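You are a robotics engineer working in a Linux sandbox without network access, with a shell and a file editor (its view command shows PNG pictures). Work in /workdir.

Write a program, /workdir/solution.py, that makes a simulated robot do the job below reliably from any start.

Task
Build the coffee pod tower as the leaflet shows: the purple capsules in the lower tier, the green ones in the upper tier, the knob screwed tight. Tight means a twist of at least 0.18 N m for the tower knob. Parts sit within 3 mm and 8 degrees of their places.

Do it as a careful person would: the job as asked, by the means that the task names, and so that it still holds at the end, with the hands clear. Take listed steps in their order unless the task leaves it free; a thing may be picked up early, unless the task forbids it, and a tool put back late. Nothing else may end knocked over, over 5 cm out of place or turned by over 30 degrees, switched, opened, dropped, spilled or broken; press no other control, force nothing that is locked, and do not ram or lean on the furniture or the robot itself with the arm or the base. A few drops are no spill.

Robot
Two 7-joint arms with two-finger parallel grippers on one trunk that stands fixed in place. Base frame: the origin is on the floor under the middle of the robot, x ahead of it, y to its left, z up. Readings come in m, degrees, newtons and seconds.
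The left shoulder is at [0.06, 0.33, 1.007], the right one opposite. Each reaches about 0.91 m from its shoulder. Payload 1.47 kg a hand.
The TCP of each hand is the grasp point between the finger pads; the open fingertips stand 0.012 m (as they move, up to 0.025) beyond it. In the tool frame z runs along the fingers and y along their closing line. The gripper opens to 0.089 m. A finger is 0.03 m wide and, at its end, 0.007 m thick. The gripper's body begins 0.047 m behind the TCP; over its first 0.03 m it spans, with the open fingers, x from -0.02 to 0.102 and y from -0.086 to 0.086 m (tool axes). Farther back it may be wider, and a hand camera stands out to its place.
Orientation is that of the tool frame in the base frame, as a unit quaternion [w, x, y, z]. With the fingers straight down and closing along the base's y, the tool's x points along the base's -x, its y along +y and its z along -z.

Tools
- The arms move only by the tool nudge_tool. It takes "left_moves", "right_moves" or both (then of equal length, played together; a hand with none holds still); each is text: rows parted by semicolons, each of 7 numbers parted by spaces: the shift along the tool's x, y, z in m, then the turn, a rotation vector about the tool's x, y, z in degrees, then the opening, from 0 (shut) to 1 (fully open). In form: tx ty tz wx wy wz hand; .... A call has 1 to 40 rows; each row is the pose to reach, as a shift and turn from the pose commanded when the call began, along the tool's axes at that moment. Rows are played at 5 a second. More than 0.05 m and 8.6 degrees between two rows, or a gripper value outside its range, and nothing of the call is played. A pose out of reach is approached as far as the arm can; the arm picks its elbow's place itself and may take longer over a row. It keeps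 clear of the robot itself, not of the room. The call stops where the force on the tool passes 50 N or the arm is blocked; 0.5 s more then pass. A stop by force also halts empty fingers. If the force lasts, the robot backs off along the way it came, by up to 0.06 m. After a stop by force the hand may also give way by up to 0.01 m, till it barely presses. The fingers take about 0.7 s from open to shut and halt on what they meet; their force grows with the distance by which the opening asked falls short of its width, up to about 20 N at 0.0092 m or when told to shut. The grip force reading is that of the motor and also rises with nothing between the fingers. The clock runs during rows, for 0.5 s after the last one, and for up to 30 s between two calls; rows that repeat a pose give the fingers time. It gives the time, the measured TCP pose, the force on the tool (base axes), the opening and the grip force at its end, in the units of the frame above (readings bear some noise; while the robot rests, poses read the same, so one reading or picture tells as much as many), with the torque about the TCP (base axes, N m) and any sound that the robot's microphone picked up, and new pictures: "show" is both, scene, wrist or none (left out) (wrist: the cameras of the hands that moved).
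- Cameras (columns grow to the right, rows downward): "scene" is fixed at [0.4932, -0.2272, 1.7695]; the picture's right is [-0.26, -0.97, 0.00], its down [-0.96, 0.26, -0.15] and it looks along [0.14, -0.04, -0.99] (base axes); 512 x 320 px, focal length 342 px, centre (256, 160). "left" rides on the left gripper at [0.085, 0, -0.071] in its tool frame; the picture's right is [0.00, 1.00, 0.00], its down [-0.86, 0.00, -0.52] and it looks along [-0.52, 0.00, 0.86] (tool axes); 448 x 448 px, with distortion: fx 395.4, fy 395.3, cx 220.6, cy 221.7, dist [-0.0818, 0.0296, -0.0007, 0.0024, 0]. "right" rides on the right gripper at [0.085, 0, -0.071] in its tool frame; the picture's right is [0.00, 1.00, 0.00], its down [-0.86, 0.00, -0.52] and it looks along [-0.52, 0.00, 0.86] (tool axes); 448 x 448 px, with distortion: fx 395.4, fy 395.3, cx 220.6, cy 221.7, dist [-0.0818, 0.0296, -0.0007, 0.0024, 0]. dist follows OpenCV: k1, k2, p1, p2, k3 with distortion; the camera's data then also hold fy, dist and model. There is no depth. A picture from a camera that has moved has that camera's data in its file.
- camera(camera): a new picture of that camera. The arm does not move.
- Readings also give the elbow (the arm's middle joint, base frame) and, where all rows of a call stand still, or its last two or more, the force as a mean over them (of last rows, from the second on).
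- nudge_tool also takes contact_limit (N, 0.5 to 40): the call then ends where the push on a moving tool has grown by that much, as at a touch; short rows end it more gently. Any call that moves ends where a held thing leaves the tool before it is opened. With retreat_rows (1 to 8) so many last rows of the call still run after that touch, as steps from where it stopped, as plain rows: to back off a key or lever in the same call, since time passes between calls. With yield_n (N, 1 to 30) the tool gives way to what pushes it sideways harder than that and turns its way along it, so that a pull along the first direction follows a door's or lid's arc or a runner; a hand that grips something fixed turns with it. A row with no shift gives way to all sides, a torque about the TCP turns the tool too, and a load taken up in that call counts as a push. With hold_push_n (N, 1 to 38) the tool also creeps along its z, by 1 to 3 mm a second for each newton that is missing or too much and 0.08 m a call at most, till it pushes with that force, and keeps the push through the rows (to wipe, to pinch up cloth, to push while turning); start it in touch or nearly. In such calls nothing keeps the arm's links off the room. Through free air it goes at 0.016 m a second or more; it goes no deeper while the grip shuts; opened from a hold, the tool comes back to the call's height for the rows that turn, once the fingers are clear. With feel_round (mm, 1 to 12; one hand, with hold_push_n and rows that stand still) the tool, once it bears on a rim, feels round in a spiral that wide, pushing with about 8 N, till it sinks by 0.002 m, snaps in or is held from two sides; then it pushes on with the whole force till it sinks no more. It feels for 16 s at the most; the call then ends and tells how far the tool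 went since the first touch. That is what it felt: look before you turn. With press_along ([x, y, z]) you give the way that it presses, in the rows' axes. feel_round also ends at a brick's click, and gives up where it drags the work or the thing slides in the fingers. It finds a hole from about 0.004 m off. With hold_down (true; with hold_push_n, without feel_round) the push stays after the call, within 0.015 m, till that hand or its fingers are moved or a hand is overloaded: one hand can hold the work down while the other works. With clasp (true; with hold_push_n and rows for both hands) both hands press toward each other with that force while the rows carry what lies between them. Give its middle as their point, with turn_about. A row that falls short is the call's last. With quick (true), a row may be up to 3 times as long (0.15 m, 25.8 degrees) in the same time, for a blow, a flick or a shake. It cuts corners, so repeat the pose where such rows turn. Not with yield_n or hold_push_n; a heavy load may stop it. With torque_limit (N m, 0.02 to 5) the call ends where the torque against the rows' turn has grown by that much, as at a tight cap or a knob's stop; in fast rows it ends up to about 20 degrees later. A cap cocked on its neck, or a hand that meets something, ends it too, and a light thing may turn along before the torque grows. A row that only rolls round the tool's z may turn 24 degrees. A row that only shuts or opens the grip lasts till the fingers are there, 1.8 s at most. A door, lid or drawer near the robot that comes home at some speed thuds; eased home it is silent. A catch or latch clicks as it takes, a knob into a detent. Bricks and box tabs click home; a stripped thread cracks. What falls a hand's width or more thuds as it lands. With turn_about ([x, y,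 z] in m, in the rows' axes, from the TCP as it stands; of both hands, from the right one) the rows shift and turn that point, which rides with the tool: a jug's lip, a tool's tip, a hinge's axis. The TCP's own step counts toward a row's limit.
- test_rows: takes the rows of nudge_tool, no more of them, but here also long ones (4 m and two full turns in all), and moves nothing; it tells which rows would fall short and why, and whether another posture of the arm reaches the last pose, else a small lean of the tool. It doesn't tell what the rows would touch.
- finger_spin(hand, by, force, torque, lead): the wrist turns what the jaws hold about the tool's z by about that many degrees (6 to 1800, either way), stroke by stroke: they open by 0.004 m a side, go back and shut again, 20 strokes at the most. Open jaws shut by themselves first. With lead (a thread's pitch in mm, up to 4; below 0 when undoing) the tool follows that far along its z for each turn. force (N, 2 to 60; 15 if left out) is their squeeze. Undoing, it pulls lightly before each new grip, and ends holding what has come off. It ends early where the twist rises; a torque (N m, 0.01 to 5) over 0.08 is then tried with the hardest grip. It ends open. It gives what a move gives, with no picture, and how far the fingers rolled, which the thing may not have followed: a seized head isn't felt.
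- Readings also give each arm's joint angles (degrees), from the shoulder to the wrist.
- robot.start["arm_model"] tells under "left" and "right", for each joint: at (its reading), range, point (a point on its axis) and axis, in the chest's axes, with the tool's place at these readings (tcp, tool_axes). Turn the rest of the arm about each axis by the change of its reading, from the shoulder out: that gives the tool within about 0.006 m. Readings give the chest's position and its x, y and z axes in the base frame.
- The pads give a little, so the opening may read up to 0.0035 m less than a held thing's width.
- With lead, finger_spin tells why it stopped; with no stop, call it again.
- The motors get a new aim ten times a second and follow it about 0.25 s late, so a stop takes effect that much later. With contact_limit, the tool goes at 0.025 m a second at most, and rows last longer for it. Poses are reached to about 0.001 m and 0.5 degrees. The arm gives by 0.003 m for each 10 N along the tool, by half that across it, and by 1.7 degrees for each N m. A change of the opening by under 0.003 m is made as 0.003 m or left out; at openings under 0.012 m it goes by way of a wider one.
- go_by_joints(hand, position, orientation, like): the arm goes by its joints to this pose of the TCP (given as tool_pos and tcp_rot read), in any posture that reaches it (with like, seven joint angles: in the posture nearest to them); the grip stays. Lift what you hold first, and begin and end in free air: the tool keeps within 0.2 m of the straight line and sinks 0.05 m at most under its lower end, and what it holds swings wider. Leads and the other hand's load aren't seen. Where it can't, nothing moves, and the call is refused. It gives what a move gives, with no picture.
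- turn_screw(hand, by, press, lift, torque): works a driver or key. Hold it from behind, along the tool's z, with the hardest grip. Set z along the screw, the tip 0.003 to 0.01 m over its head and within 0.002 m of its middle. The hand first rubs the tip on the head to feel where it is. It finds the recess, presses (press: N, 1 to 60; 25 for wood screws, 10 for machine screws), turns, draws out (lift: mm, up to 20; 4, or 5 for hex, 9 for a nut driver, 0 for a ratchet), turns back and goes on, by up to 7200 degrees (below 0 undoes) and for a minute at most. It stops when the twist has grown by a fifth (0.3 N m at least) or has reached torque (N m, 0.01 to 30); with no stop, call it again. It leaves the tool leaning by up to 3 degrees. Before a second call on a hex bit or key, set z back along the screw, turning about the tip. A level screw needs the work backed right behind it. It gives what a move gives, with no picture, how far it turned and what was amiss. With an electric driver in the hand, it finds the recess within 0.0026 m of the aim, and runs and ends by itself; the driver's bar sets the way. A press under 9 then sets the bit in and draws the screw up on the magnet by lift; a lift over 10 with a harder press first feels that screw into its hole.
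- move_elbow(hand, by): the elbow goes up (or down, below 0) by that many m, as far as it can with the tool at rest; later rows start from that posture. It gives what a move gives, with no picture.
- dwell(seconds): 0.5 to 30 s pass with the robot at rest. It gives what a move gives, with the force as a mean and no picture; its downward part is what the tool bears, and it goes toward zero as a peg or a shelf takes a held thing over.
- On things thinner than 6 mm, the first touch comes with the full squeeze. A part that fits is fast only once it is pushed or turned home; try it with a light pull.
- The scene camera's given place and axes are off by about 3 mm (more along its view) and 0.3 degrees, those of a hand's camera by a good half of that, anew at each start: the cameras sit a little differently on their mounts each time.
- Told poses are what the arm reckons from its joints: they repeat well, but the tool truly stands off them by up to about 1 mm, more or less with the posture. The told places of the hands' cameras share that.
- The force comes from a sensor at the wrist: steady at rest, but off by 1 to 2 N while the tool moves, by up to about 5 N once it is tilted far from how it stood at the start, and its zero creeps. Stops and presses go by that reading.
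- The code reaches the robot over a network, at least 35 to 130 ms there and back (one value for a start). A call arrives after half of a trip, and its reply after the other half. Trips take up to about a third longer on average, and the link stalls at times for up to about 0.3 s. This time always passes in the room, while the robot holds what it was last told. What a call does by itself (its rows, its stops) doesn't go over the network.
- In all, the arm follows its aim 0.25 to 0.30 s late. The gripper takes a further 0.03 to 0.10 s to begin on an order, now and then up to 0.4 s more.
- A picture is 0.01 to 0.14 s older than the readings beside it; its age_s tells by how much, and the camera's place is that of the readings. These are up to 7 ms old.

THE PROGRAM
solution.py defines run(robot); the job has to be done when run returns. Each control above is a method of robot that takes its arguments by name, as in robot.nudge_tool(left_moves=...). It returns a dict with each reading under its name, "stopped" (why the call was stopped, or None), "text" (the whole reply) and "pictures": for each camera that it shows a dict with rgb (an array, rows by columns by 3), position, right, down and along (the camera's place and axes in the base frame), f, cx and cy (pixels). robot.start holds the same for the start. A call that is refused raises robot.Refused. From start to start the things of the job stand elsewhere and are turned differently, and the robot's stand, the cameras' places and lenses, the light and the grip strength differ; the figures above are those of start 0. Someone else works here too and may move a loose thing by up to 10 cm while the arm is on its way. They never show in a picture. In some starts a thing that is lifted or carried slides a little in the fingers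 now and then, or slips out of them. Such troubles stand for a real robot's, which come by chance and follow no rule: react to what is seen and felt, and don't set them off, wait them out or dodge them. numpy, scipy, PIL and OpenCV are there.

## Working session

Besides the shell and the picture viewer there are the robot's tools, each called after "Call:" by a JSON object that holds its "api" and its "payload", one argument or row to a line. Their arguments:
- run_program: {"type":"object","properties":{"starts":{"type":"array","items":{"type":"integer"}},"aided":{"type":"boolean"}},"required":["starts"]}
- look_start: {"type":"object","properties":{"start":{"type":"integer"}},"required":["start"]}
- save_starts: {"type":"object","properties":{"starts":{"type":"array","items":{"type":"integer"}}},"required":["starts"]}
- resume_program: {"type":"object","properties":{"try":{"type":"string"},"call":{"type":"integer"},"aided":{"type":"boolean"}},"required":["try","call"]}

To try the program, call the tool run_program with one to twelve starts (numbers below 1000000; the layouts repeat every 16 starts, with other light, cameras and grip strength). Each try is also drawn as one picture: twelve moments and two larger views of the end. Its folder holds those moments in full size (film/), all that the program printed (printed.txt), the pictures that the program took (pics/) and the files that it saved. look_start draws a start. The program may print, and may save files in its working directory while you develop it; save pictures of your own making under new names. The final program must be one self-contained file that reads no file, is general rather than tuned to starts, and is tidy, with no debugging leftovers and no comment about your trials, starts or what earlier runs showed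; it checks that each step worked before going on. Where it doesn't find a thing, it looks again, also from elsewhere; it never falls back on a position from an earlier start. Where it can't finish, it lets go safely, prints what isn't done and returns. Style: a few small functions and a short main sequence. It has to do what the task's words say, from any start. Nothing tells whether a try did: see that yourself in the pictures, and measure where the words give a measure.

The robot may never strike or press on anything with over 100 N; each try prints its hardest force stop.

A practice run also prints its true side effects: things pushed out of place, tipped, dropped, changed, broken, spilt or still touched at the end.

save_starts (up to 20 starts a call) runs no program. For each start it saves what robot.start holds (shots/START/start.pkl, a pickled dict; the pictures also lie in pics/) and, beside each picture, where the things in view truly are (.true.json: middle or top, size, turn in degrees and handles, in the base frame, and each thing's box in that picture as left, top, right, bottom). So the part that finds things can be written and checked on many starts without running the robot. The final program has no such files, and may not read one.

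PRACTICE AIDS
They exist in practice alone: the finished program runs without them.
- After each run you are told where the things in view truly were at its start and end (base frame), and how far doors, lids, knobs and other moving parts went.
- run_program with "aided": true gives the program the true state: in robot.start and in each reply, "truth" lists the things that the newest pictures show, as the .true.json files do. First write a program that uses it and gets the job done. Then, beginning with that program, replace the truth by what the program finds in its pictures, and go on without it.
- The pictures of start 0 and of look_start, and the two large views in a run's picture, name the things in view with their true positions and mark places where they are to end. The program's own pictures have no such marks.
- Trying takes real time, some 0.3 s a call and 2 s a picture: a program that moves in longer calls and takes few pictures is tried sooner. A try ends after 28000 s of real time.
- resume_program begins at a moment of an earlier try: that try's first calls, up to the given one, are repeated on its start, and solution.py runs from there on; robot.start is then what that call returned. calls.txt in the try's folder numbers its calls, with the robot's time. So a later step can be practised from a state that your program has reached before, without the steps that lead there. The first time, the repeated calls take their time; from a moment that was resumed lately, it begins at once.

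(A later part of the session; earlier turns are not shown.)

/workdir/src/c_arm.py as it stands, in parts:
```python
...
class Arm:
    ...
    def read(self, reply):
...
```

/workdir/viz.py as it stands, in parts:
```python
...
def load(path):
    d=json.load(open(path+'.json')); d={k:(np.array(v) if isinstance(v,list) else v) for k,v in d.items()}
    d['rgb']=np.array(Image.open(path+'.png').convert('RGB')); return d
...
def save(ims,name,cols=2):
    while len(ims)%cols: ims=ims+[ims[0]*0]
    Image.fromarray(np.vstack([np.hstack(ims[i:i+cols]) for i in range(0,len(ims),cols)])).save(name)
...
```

Call:
{"api": "run_program", "payload": {
  "starts": [0,5,6,7,9,13,15],
  "aided": true
}}

```text
start 0: the program ran to its end; ended at 50 s after 36 calls; force stops 0; side effects: none; picture: runs/012_start0/film.png
truly, at the start (base frame, m): pod tower base middle [0.72, -0.282, 0.799], turned -94.0 degrees; pod tier middle [0.796, -0.11, 0.755], turned 0.0 degrees; purple coffee capsule middle [0.491, -0.078, 0.762], turned 42.0 degrees; purple coffee capsule middle [0.623, -0.043, 0.762], turned -92.0 degrees; purple coffee capsule middle [0.535, -0.287, 0.762], turned -79.0 degrees; purple coffee capsule middle [0.512, -0.507, 0.762], turned 110.0 degrees; pod tier middle [0.79, -0.462, 0.755], turned -99.0 degrees; green coffee capsule middle [0.482, -0.431, 0.762], turned -173.0 degrees; green coffee capsule middle [0.46, -0.185, 0.762], turned -18.0 degrees; green coffee capsule middle [0.641, -0.459, 0.762], turned 140.0 degrees; green coffee capsule middle [0.593, -0.129, 0.762], turned 164.0 degrees; spacer sleeve middle [0.607, -0.211, 0.756], turned -52.0 degrees; tower knob middle [0.6, -0.358, 0.755], turned 150.0 degrees; label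 middle [0.66, 0.065, 0.815], turned -90.0 degrees; label feeder middle [0.696, 0.065, 0.777], turned -90.0 degrees; mailer right inner wall middle [0.603, 0.182, 0.741], turned to 0.0 degrees (shut 90.0, open 0.0)
truly, at the end (base frame, m): pod tower base middle [0.72, -0.282, 0.799], turned -94.0 degrees; pod tier middle [0.796, -0.11, 0.755], turned 0.0 degrees; purple coffee capsule middle [0.491, -0.078, 0.762], turned 42.0 degrees; purple coffee capsule middle [0.623, -0.043, 0.762], turned -92.0 degrees; purple coffee capsule middle [0.512, -0.507, 0.762], turned 110.0 degrees; pod tier middle [0.79, -0.462, 0.755], turned -99.0 degrees; green coffee capsule middle [0.482, -0.431, 0.762], turned -173.0 degrees; green coffee capsule middle [0.46, -0.185, 0.762], turned -18.0 degrees; green coffee capsule middle [0.641, -0.459, 0.762], turned 140.0 degrees; green coffee capsule middle [0.593, -0.129, 0.762], turned 164.0 degrees; spacer sleeve middle [0.607, -0.211, 0.756], turned -52.0 degrees; tower knob middle [0.6, -0.358, 0.755], turned 150.0 degrees; pod tower leaflet middle [1.012, -0.257, 0.873], turned -92.0 degrees; mailer front wall middle [0.502, 0.395, 0.741], turned to 0.0 degrees (shut 90.0, open 0.0); label middle [0.66, 0.065, 0.815], turned -90.0 degrees; label feeder middle [0.696, 0.065, 0.777], turned -90.0 degrees
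truly, parts that move: mailer right inner wall turns from 90 (shut) to 0 (open) degrees: 0 at the start, 0 to 0 on the way, 0 at the end; mailer front wall turns from 90 (shut) to 0 (open) degrees: 0 at the start, 0 to 0 on the way, 0 at the end; mailer right front ear turns from 90 (shut) to 0 (open) degrees: -0 at the start, -0 to -0 on the way, -0 at the end; mailer left front ear turns from 90 (shut) to 0 (open) degrees: -0 at the start, -0 to -0 on the way, -0 at the end

start 5: the program ran to its end; ended at 45 s after 34 calls; force stops 0; side effects: none; picture: runs/012_start5/film.png
truly, at the start (base frame, m): pod tower base middle [0.542, -0.203, 0.799], turned -103.0 degrees; pod tier middle [0.593, -0.007, 0.755], turned -117.0 degrees; purple coffee capsule middle [0.351, 0.033, 0.762], turned -90.0 degrees; purple coffee capsule middle [0.4, -0.38, 0.762], turned 99.0 degrees; purple coffee capsule middle [0.35, -0.093, 0.762], turned 87.0 degrees; purple coffee capsule middle [0.321, -0.405, 0.762], turned 96.0 degrees; pod tier middle [0.601, -0.379, 0.755], turned 104.0 degrees; green coffee capsule middle [0.433, -0.056, 0.762], turned 18.0 degrees; green coffee capsule middle [0.368, 0.133, 0.762], turned 73.0 degrees; green coffee capsule middle [0.374, -0.257, 0.762], turned 90.0 degrees; green coffee capsule middle [0.379, -0.178, 0.762], turned 117.0 degrees; spacer sleeve middle [0.319, -0.244, 0.756], turned -113.0 degrees; tower knob middle [0.654, -0.197, 0.755], turned 144.0 degrees; label middle [0.51, 0.165, 0.815], turned -90.0 degrees; label feeder middle [0.546, 0.165, 0.777], turned -90.0 degrees; mailer right inner wall middle [0.453, 0.282, 0.741], turned to 0.0 degrees (shut 90.0, open 0.0)
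truly, at the end (base frame, m): pod tower base middle [0.542, -0.203, 0.799], turned -103.0 degrees; pod tier middle [0.593, -0.007, 0.755], turned -117.0 degrees; pod tier middle [0.601, -0.379, 0.755], turned 104.0 degrees; green coffee capsule middle [0.433, -0.056, 0.762], turned 18.0 degrees; green coffee capsule middle [0.368, 0.133, 0.762], turned 73.0 degrees; green coffee capsule middle [0.379, -0.178, 0.762], turned 117.0 degrees; tower knob middle [0.654, -0.197, 0.755], turned 144.0 degrees; pod tower leaflet middle [0.826, -0.078, 0.873], turned -90.0 degrees; label middle [0.51, 0.165, 0.815], turned -90.0 degrees; label feeder middle [0.546, 0.165, 0.777], turned -90.0 degrees
truly, parts that move: mailer right inner wall turns from 90 (shut) to 0 (open) degrees: 0 at the start, 0 to 0 on the way, 0 at the end; mailer right outer wall turns from 90 (shut) to 0 (open) degrees: 0 at the start, 0 to 0 on the way, 0 at the end; mailer right wall top turns from 90 (shut) to 0 (open) degrees: 0 at the start, 0 to 0 on the way, 0 at the end

start 6: the program ran to its end; ended at 48 s after 35 calls; force stops 0; side effects: none; picture: runs/012_start6/film.png
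truly, at the start (base frame, m): pod tower base middle [0.721, -0.188, 0.799], turned -92.0 degrees; pod tier middle [0.792, -0.03, 0.755], turned -94.0 degrees; purple coffee capsule middle [0.561, -0.067, 0.762], turned 180.0 degrees; purple coffee capsule middle [0.493, -0.255, 0.762], turned -164.0 degrees; purple coffee capsule middle [0.569, 0.071, 0.762], turned 6.0 degrees; purple coffee capsule middle [0.506, -0.342, 0.762], turned -116.0 degrees; pod tier middle [0.777, -0.341, 0.755], turned -73.0 degrees; green coffee capsule middle [0.595, -0.412, 0.762], turned 76.0 degrees; green coffee capsule middle [0.826, -0.145, 0.762], turned 169.0 degrees; green coffee capsule middle [0.59, -0.282, 0.762], turned -65.0 degrees; green coffee capsule middle [0.634, -0.054, 0.762], turned 89.0 degrees; spacer sleeve middle [0.792, 0.117, 0.756], turned -44.0 degrees; tower knob middle [0.481, -0.097, 0.755], turned 63.0 degrees; label middle [0.66, 0.165, 0.815], turned -90.0 degrees; label feeder middle [0.696, 0.165, 0.777], turned -90.0 degrees
truly, at the end (base frame, m): pod tower base middle [0.721, -0.188, 0.799], turned -92.0 degrees; pod tier middle [0.792, -0.03, 0.755], turned -94.0 degrees; purple coffee capsule middle [0.561, -0.067, 0.762], turned 180.0 degrees; purple coffee capsule middle [0.493, -0.255, 0.762], turned -164.0 degrees; purple coffee capsule middle [0.569, 0.071, 0.762], turned 6.0 degrees; purple coffee capsule middle [0.506, -0.342, 0.762], turned -116.0 degrees; pod tier middle [0.777, -0.341, 0.755], turned -73.0 degrees; green coffee capsule middle [0.595, -0.412, 0.762], turned 76.0 degrees; green coffee capsule middle [0.826, -0.145, 0.762], turned 169.0 degrees; green coffee capsule middle [0.59, -0.282, 0.762], turned -65.0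 degrees; green coffee capsule middle [0.634, -0.054, 0.762], turned 89.0 degrees; spacer sleeve middle [0.792, 0.117, 0.756], turned -44.0 degrees; tower knob middle [0.481, -0.097, 0.755], turned 63.0 degrees; pod tower leaflet middle [1.012, -0.159, 0.873], turned -80.0 degrees; mailer right front ear middle [0.503, 0.365, 0.741], turned to -0.0 degrees (shut 90.0, open 0.0); mailer front wall middle [0.502, 0.495, 0.741], turned to 0.0 degrees (shut 90.0, open 0.0)
truly, parts that move: mailer right front ear turns from 90 (shut) to 0 (open) degrees: -0 at the start, -0 to -0 on the way, -0 at the end; mailer right outer wall turns from 90 (shut) to 0 (open) degrees: 0 at the start, 0 to 0 on the way, 0 at the end; mailer right wall top turns from 90 (shut) to 0 (open) degrees: 0 at the start, 0 to 0 on the way, 0 at the end; mailer front wall turns from 90 (shut) to 0 (open) degrees: 0 at the start, 0 to 0 on the way, 0 at the end

start 7: the program ran to its end; ended at 49 s after 35 calls; force stops 0; side effects: none; picture: runs/012_start7/film.png
truly, at the start (base frame, m): pod tower base middle [0.628, -0.295, 0.799], turned 86.0 degrees; pod tier middle [0.616, -0.09, 0.755], turned -85.0 degrees; purple coffee capsule middle [0.392, -0.164, 0.762], turned 114.0 degrees; purple coffee capsule middle [0.368, -0.258, 0.762], turned 7.0 degrees; purple coffee capsule middle [0.345, -0.498, 0.762], turned -90.0 degrees; purple coffee capsule middle [0.385, -0.41, 0.762], turned -121.0 degrees; pod tier middle [0.634, -0.437, 0.755], turned -86.0 degrees; green coffee capsule middle [0.463, -0.288, 0.762], turned -175.0 degrees; green coffee capsule middle [0.49, -0.133, 0.762], turned 15.0 degrees; green coffee capsule middle [0.485, -0.534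, 0.762], turned 52.0 degrees; green coffee capsule middle [0.376, -0.007, 0.762], turned 90.0 degrees; spacer sleeve middle [0.529, -0.299, 0.756], turned -96.0 degrees; tower knob middle [0.631, -0.539, 0.755], turned -23.0 degrees; label middle [0.51, 0.065, 0.815], turned -90.0 degrees; label feeder middle [0.546, 0.065, 0.777], turned -90.0 degrees; mailer right inner wall middle [0.453, 0.182, 0.741], turned to 0.0 degrees (shut 90.0, open 0.0)
truly, at the end (base frame, m): pod tower base middle [0.628, -0.295, 0.799], turned 86.0 degrees; pod tier middle [0.616, -0.09, 0.755], turned -85.0 degrees; purple coffee capsule middle [0.392, -0.164, 0.762], turned 114.0 degrees; purple coffee capsule middle [0.368, -0.258, 0.762], turned 7.0 degrees; purple coffee capsule middle [0.345, -0.498, 0.762], turned -90.0 degrees; purple coffee capsule middle [0.385, -0.41, 0.762], turned -121.0 degrees; pod tier middle [0.634, -0.437, 0.755], turned -86.0 degrees; green coffee capsule middle [0.463, -0.288, 0.762], turned -175.0 degrees; green coffee capsule middle [0.49, -0.133, 0.762], turned 15.0 degrees; green coffee capsule middle [0.485, -0.534, 0.762], turned 52.0 degrees; green coffee capsule middle [0.376, -0.007, 0.762], turned 90.0 degrees; spacer sleeve middle [0.529, -0.299, 0.756], turned -96.0 degrees; tower knob middle [0.631, -0.539, 0.755], turned -23.0 degrees; pod tower leaflet middle [0.814, -0.223, 0.873], turned -90.0 degrees; mailer front wall middle [0.352, 0.395, 0.741], turned to 0.0 degrees (shut 90.0, open 0.0); mailer middle [0.453, 0.395, 0.741], turned -90.0 degrees
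truly, parts that move: mailer right inner wall turns from 90 (shut) to 0 (open) degrees: 0 at the start, 0 to 0 on the way, 0 at the end; mailer right outer wall turns from 90 (shut) to 0 (open) degrees: 0 at the start, 0 to 0 on the way, 0 at the end; mailer back wall turns from 90 (shut) to 0 (open) degrees: -0 at the start, -0 to -0 on the way, -0 at the end; mailer right wall top turns from 90 (shut) to 0 (open) degrees: 0 at the start, 0 to 0 on the way, 0 at the end; mailer front wall turns from 90 (shut) to 0 (open) degrees: 0 at the start, 0 to 0 on the way, 0 at the end; mailer right front ear turns from 90 (shut) to 0 (open) degrees: -0 at the start, -0 to -0 on the way, -0 at the end; mailer right back ear turns from 90 (shut) to 0 (open) degrees: 0 at the start, 0 to 0 on the way, 0 at the end

start 9: the program ran to its end; ended at 46 s after 33 calls; force stops 0; side effects: none; picture: runs/012_start9/film.png
truly, at the start (base frame, m): pod tower base middle [0.644, -0.183, 0.799], turned -90.0 degrees; pod tier middle [0.68, -0.017, 0.755], turned 44.0 degrees; purple coffee capsule middle [0.434, -0.038, 0.762], turned -73.0 degrees; purple coffee capsule middle [0.469, -0.34, 0.762], turned -136.0 degrees; purple coffee capsule middle [0.62, -0.306, 0.762], turned -96.0 degrees; purple coffee capsule middle [0.793, -0.182, 0.762], turned -1.0 degrees; pod tier middle [0.736, -0.367, 0.755], turned -102.0 degrees; green coffee capsule middle [0.428, -0.256, 0.762], turned -95.0 degrees; green coffee capsule middle [0.524, 0.069, 0.762], turned 28.0 degrees; green coffee capsule middle [0.589, -0.39, 0.762], turned 160.0 degrees; green coffee capsule middle [0.51, -0.189, 0.762], turned -13.0 degrees; spacer sleeve middle [0.411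, 0.037, 0.756], turned 173.0 degrees; tower knob middle [0.506, -0.119, 0.755], turned -103.0 degrees; label middle [0.61, 0.165, 0.815], turned -90.0 degrees; label feeder middle [0.646, 0.165, 0.777], turned -90.0 degrees
truly, at the end (base frame, m): pod tower base middle [0.644, -0.183, 0.799], turned -90.0 degrees; pod tier middle [0.68, -0.017, 0.755], turned 44.0 degrees; purple coffee capsule middle [0.434, -0.038, 0.762], turned -73.0 degrees; purple coffee capsule middle [0.62, -0.306, 0.762], turned -96.0 degrees; purple coffee capsule middle [0.793, -0.182, 0.762], turned -1.0 degrees; pod tier middle [0.736, -0.367, 0.755], turned -102.0 degrees; green coffee capsule middle [0.428, -0.256, 0.762], turned -95.0 degrees; green coffee capsule middle [0.524, 0.069, 0.762], turned 28.0 degrees; green coffee capsule middle [0.589, -0.39, 0.762], turned 160.0 degrees; green coffee capsule middle [0.51, -0.189, 0.762], turned -13.0 degrees; spacer sleeve middle [0.411, 0.037, 0.756], turned 173.0 degrees; tower knob middle [0.506, -0.119, 0.755], turned -103.0 degrees; pod tower leaflet middle [0.953, -0.135, 0.873], turned -85.0 degrees; label middle [0.61, 0.165, 0.815], turned -90.0 degrees; label feeder middle [0.646, 0.165, 0.777], turned -90.0 degrees
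truly, parts that move: mailer right inner wall turns from 90 (shut) to 0 (open) degrees: 0 at the start, 0 to 0 on the way, 0 at the end; mailer right front ear turns from 90 (shut) to 0 (open) degrees: -0 at the start, -0 to -0 on the way, -0 at the end; mailer right outer wall turns from 90 (shut) to 0 (open) degrees: 0 at the start, 0 to 0 on the way, 0 at the end; mailer right wall top turns from 90 (shut) to 0 (open) degrees: 0 at the start, 0 to 0 on the way, 0 at the end

start 13: the program ran to its end; ended at 44 s after 32 calls; force stops 0; side effects: none; picture: runs/012_start13/film.png
truly, at the start (base frame, m): pod tower base middle [0.608, -0.148, 0.799], turned -94.0 degrees; pod tier middle [0.649, 0.007, 0.755], turned -1.0 degrees; purple coffee capsule middle [0.39, -0.147, 0.762], turned 67.0 degrees; purple coffee capsule middle [0.494, -0.165, 0.762], turned 69.0 degrees; purple coffee capsule middle [0.478, -0.086, 0.762], turned -5.0 degrees; purple coffee capsule middle [0.368, -0.384, 0.762], turned -146.0 degrees; pod tier middle [0.682, -0.349, 0.755], turned 48.0 degrees; green coffee capsule middle [0.479, -0.291, 0.762], turned -92.0 degrees; green coffee capsule middle [0.465, 0.076, 0.762], turned 99.0 degrees; green coffee capsule middle [0.518, -0.41, 0.762], turned -106.0 degrees; green coffee capsule middle [0.721, -0.142, 0.762], turned 84.0 degrees; spacer sleeve middle [0.547, 0.035, 0.756], turned -33.0 degrees; tower knob middle [0.474, -0.006, 0.755], turned -93.0 degrees; label middle [0.56, 0.165, 0.815], turned -90.0 degrees; label feeder middle [0.596, 0.165, 0.777], turned -90.0 degrees; mailer right inner wall middle [0.503, 0.282, 0.741], turned to 0.0 degrees (shut 90.0, open 0.0)
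truly, at the end (base frame, m): pod tower base middle [0.608, -0.148, 0.799], turned -94.0 degrees; pod tier middle [0.649, 0.007, 0.755], turned -1.0 degrees; purple coffee capsule middle [0.39, -0.147, 0.762], turned 67.0 degrees; purple coffee capsule middle [0.494, -0.165, 0.762], turned 69.0 degrees; purple coffee capsule middle [0.478, -0.086, 0.762], turned -5.0 degrees; purple coffee capsule middle [0.368, -0.384, 0.762], turned -146.0 degrees; pod tier middle [0.682, -0.349, 0.755], turned 48.0 degrees; green coffee capsule middle [0.479, -0.291, 0.762], turned -92.0 degrees; green coffee capsule middle [0.465, 0.076, 0.762], turned 99.0 degrees; green coffee capsule middle [0.518, -0.41, 0.762], turned -106.0 degrees; green coffee capsule middle [0.721, -0.142, 0.762], turned 84.0 degrees; spacer sleeve middle [0.547, 0.035, 0.756], turned -33.0 degrees; tower knob middle [0.474, -0.006, 0.755], turned -93.0 degrees; pod tower leaflet middle [0.891, -0.144, 0.873], turned -89.0 degrees; label middle [0.56, 0.165, 0.815], turned -90.0 degrees; label feeder middle [0.596, 0.165, 0.777], turned -90.0 degrees
truly, parts that move: mailer right inner wall turns from 90 (shut) to 0 (open) degrees: 0 at the start, 0 to 0 on the way, 0 at the end; mailer right front ear turns from 90 (shut) to 0 (open) degrees: -0 at the start, -0 to -0 on the way, -0 at the end; mailer right outer wall turns from 90 (shut) to 0 (open) degrees: 0 at the start, 0 to 0 on the way, 0 at the end; mailer front wall turns from 90 (shut) to 0 (open) degrees: 0 at the start, 0 to 0 on the way, 0 at the end

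start 15: the program ran to its end; ended at 48 s after 35 calls; force stops 0; side effects: none; picture: runs/012_start15/film.png
truly, at the start (base frame, m): pod tower base middle [0.686, -0.176, 0.799], turned 76.0 degrees; pod tier middle [0.683, 0.022, 0.755], turned -87.0 degrees; purple coffee capsule middle [0.487, -0.007, 0.762], turned -90.0 degrees; purple coffee capsule middle [0.397, -0.245, 0.762], turned -112.0 degrees; purple coffee capsule middle [0.411, -0.168, 0.762], turned -178.0 degrees; purple coffee capsule middle [0.449, -0.091, 0.762], turned -12.0 degrees; pod tier middle [0.741, -0.33, 0.755], turned 8.0 degrees; green coffee capsule middle [0.43, -0.387, 0.762], turned -69.0 degrees; green coffee capsule middle [0.474, 0.062, 0.762], turned 92.0 degrees; green coffee capsule middle [0.608, -0.354, 0.762], turned 122.0 degrees; green coffee capsule middle [0.54, -0.216, 0.762], turned -80.0 degrees; spacer sleeve middle [0.573, -0.059, 0.756], turned 154.0 degrees; tower knob middle [0.523, -0.145, 0.755], turned -105.0 degrees; label middle [0.611, 0.165, 0.815], turned -90.0 degrees; label feeder middle [0.646, 0.165, 0.777], turned -90.0 degrees
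truly, at the end (base frame, m): pod tower base middle [0.686, -0.176, 0.799], turned 76.0 degrees; pod tier middle [0.683, 0.022, 0.755], turned -87.0 degrees; purple coffee capsule middle [0.487, -0.007, 0.762], turned -90.0 degrees; purple coffee capsule middle [0.397, -0.245, 0.762], turned -112.0 degrees; purple coffee capsule middle [0.411, -0.168, 0.762], turned -178.0 degrees; purple coffee capsule middle [0.449, -0.091, 0.762], turned -12.0 degrees; pod tier middle [0.741, -0.33, 0.755], turned 8.0 degrees; green coffee capsule middle [0.43, -0.387, 0.762], turned -69.0 degrees; green coffee capsule middle [0.474, 0.062, 0.762], turned 92.0 degrees; green coffee capsule middle [0.608, -0.354, 0.762], turned 122.0 degrees; green coffee capsule middle [0.54, -0.216, 0.762], turned -80.0 degrees; spacer sleeve middle [0.573, -0.059, 0.756], turned 154.0 degrees; tower knob middle [0.523, -0.145, 0.755], turned -105.0 degrees; pod tower leaflet middle [0.97, -0.151, 0.873], turned -101.0 degrees; label middle [0.611, 0.165, 0.815], turned -90.0 degrees; label feeder middle [0.646, 0.165, 0.777], turned -90.0 degrees
truly, parts that move: mailer right inner wall turns from 90 (shut) to 0 (open) degrees: 0 at the start, 0 to 0 on the way, 0 at the end; mailer right wall top turns from 90 (shut) to 0 (open) degrees: 0 at the start, 0 to 0 on the way, 0 at the end; mailer right outer wall turns from 90 (shut) to 0 (open) degrees: 0 at the start, 0 to 0 on the way, 0 at the end; mailer right front ear turns from 90 (shut) to 0 (open) degrees: -0 at the start, -0 to -0 on the way, -0 at the end
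```

```bash
cd /workdir && cat > dev.py <<'EOF'
import pickle,glob,os,numpy as np,cv2
from PIL import Image
np.set_printoptions(precision=4,suppress=True,linewidth=200)
def calls(run):
    run=glob.glob(f'/workdir/runs/{run}*')[0] if not os.path.isdir(run) else run
    C=pickle.load(open(run+'/calls.pkl','rb'))
    for i,(n,k,r) in enumerate(C):
        for cam,p in r['pictures'].items():
            f=f'{run}/pics/{i:03d}_{cam}.png'
            if os.path.exists(f): p['rgb']=np.array(Image.open(f).convert('RGB'))
    return C
def shots(run): return [r for n,k,r in calls(run) if n=='camera']
def truth(replies):
    out=[]
    for r in replies:
        for t in r.get('truth',[]):
            if not any(o['name']==t['name'] and o['centre']==t['centre'] for o in out): out.append(t)
    return out
def sheet(ims,name,cols):
    h=max(i.shape[0] for i in ims); w=max(i.shape[1] for i in ims)
    W=np.zeros((h*((len(ims)+cols-1)//cols),w*cols,3),np.uint8)
    for k,i in enumerate(ims):
        if i.ndim==2: i=np.dstack([i]*3)
        W[k//cols*h:k//cols*h+i.shape[0],k%cols*w:k%cols*w+i.shape[1]]=i
    Image.fromarray(W).save('/workdir/v/'+name)
def load_src(*names):
    G={}; exec(compile(''.join(open(f).read() for f in sorted(glob.glob('/workdir/src/[a-y]_*.py')) if not names or os.path.basename(f)[0] in names),'src','exec'),G); return G
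RUNS=['011_start2','011_start4']+[f'012_start{s}' for s in (0,5,6,7,9,13,15)]
EOF
cat > t.py <<'EOF'
from dev import *
ims=[]
for run in ['012_start5','012_start6','012_start7','012_start15']:
    S=shots(run)
    ims+=[cv2.resize(r['pictures']['right']['rgb'],(300,300),interpolation=cv2.INTER_AREA) for r in S[:6]]
sheet(ims,'a.png',6)
ims=[]
for run in RUNS[2:]:
    S=shots(run)
    ims+=[cv2.resize(r['pictures']['right']['rgb'][150:310,180:260],None,fx=1.7,fy=1.7,interpolation=cv2.INTER_CUBIC) for r in S[6:]]
sheet(ims,'b.png',12)
print(S[0]['truth'][0].keys(), [t for t in truth(S) if 'leaflet' in t['name']])
EOF
python3 t.py
```

```text
Traceback (most recent call last):
  File "/workdir/t.py", line 5, in <module>
    ims+=[cv2.resize(r['pictures']['right']['rgb'],(300,300),interpolation=cv2.INTER_AREA) for r in S[:6]]
                     ~~~~~~~~~~~~~~~~~~~~~~^^^^^^^
KeyError: 'rgb'
```

View /workdir/v/a.png

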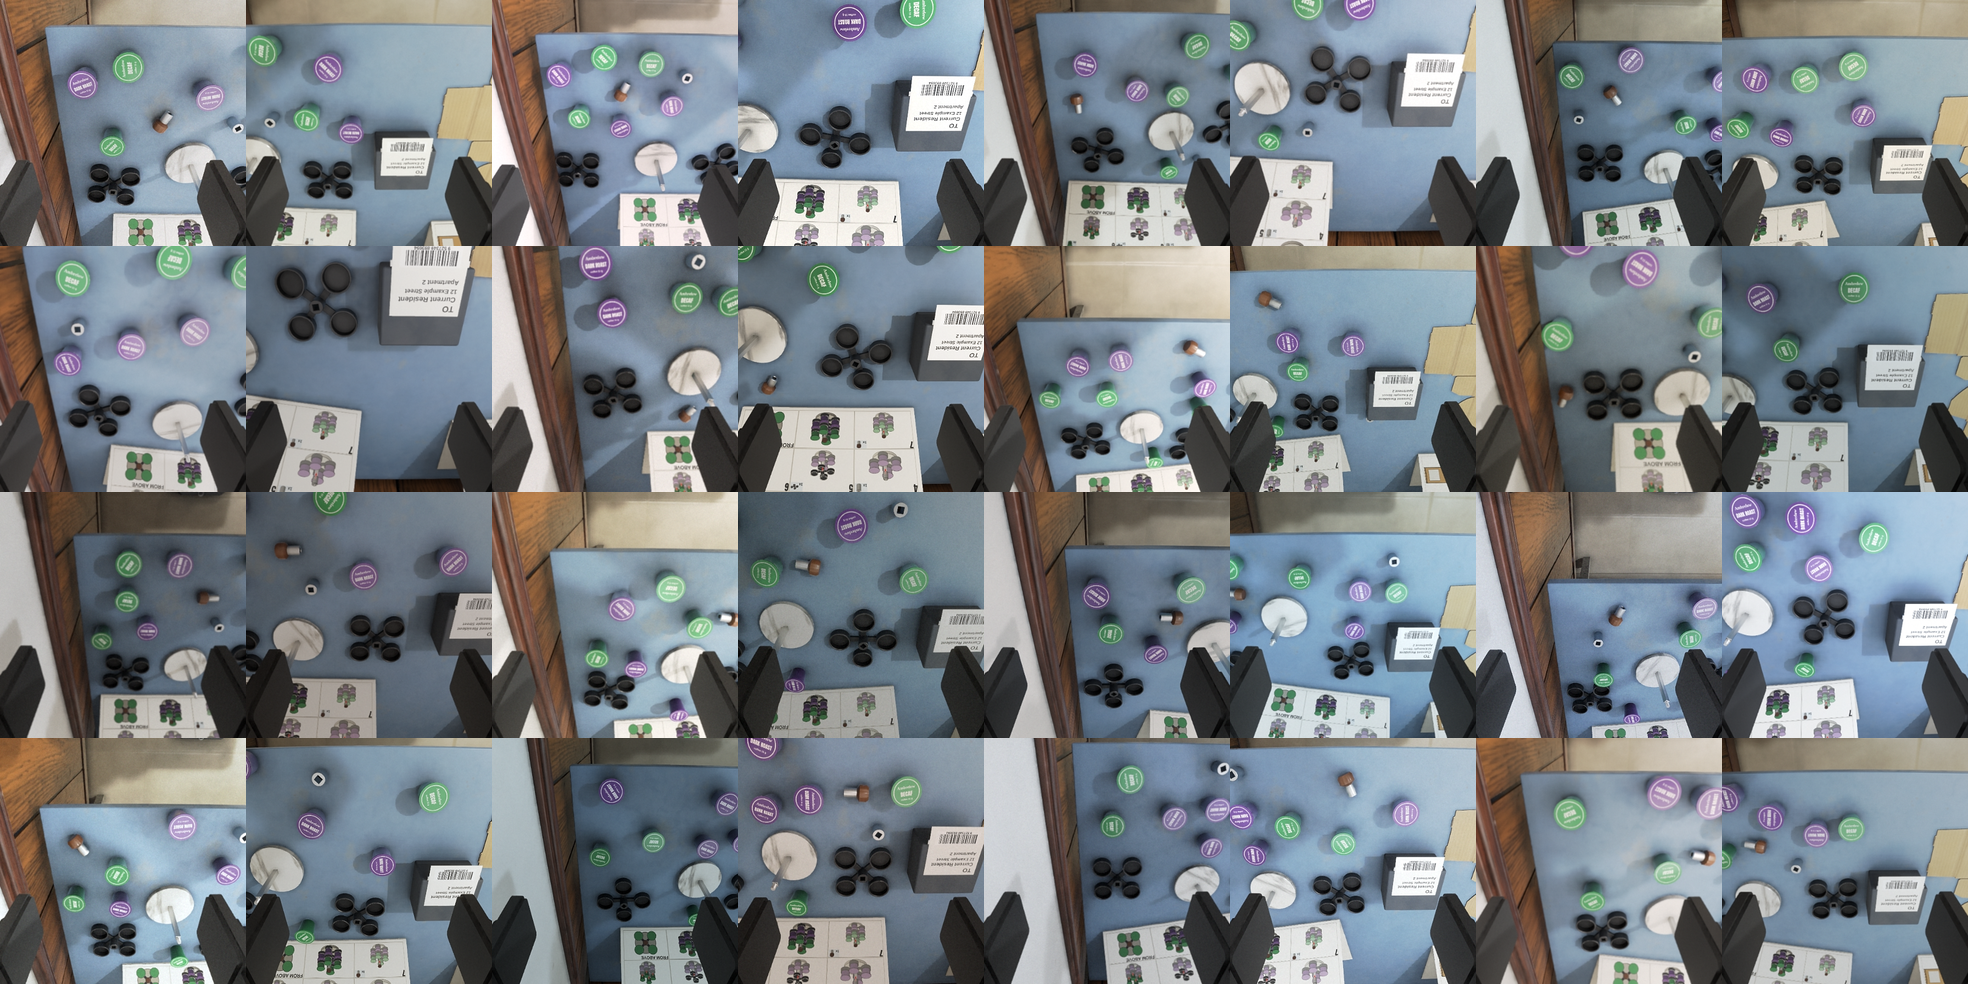

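View /workdir/v/b.png

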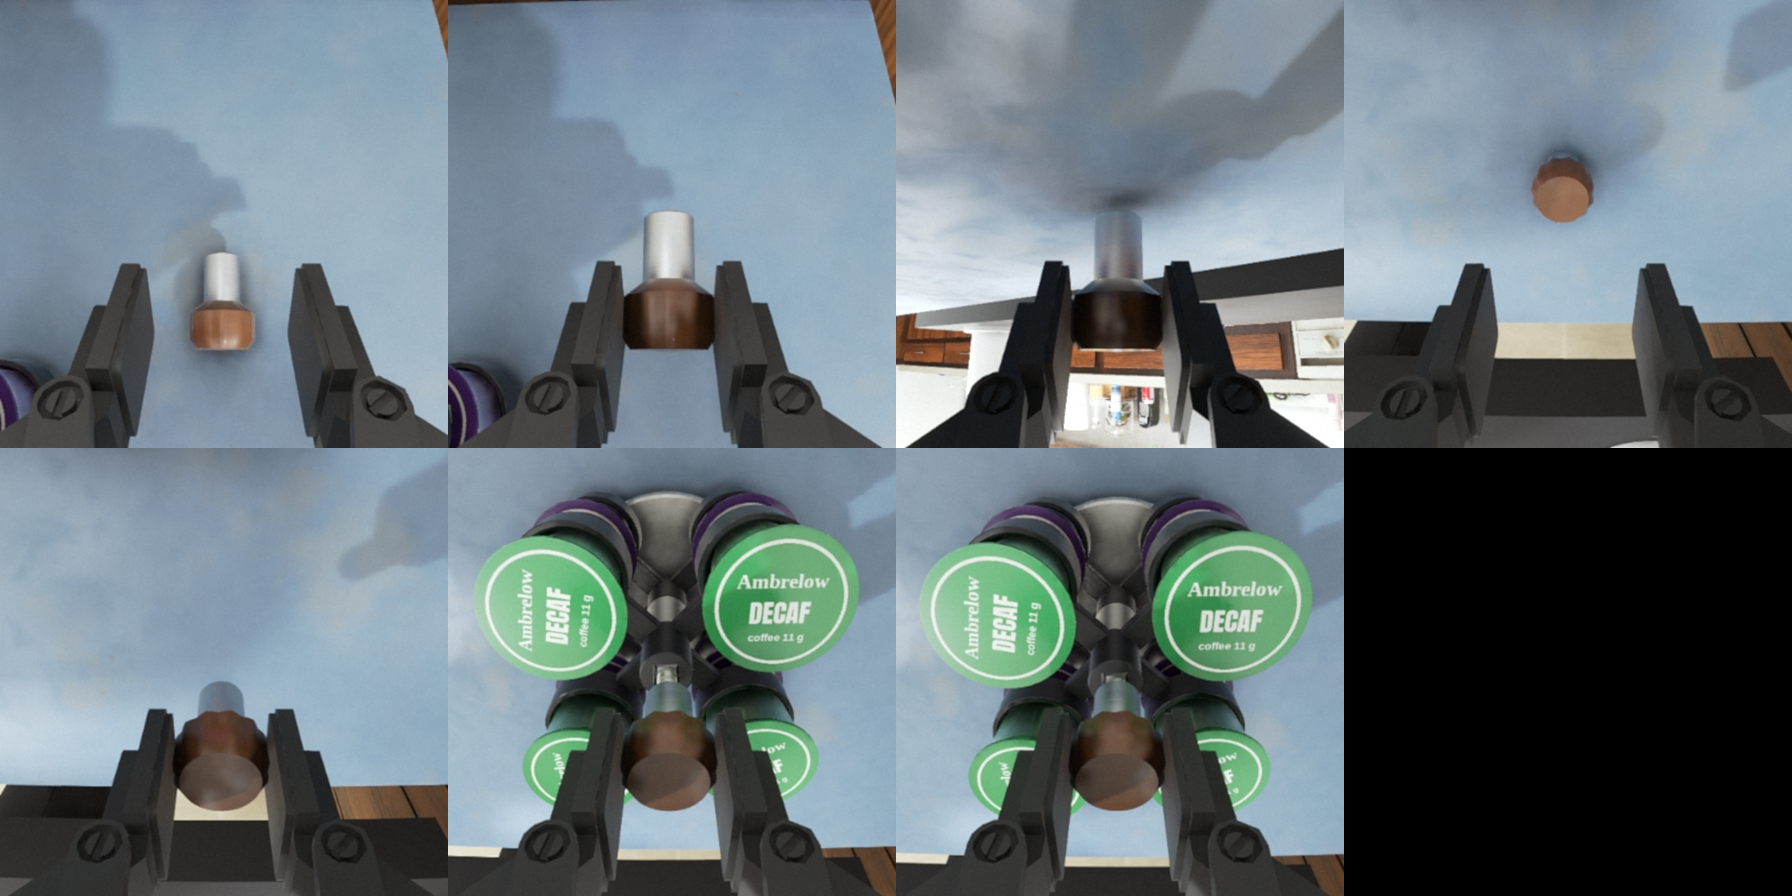

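```bash
cd /workdir && ls runs/012_start5/pics | grep png | tr '\n' ' '; grep camera runs/012_start5/log.txt | tr '\n' ' '; python3 - <<'EOF'
s=open('dev.py').read()
s=s.replace("""    for i,(n,k,r) in enumerate(C):
        for cam,p in r['pictures'].items():
            f=f'{run}/pics/{i:03d}_{cam}.png'
            if os.path.exists(f): p['rgb']=np.array(Image.open(f).convert('RGB'))
""","""    files={c:sorted(glob.glob(f'{run}/pics/*_{c}.png')) for c in ('left','right','scene')}
    for i,(n,k,r) in enumerate(C):
        for cam,p in r['pictures'].items():
            p['rgb']=np.array(Image.open(files[cam].pop(0)).convert('RGB'))
""")
open('dev.py','w').write(s)
EOF
python3 t.py
```

```text
000_left.png 000_right.png 000_scene.png 007_right.png 011_right.png 016_right.png 020_right.png 022_right.png 026_right.png 032_right.png 034_right.png 038_right.png 041_right.png #5 camera right #9 camera right #13 camera right #16 camera right #18 camera right #21 camera right #26 camera right #28 camera right #31 camera right #34 camera right dict_keys(['name', 'centre', 'size', 'yaw', 'tilt', 'foot_top_z']) [{'name': 'pod tower leaflet', 'centre': [0.97, -0.151, 0.873], 'size': [0.42, 0.193, 0.265], 'yaw': -101.0, 'tilt': 0, 'foot_top_z': [0.74, 1.005]}]
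```

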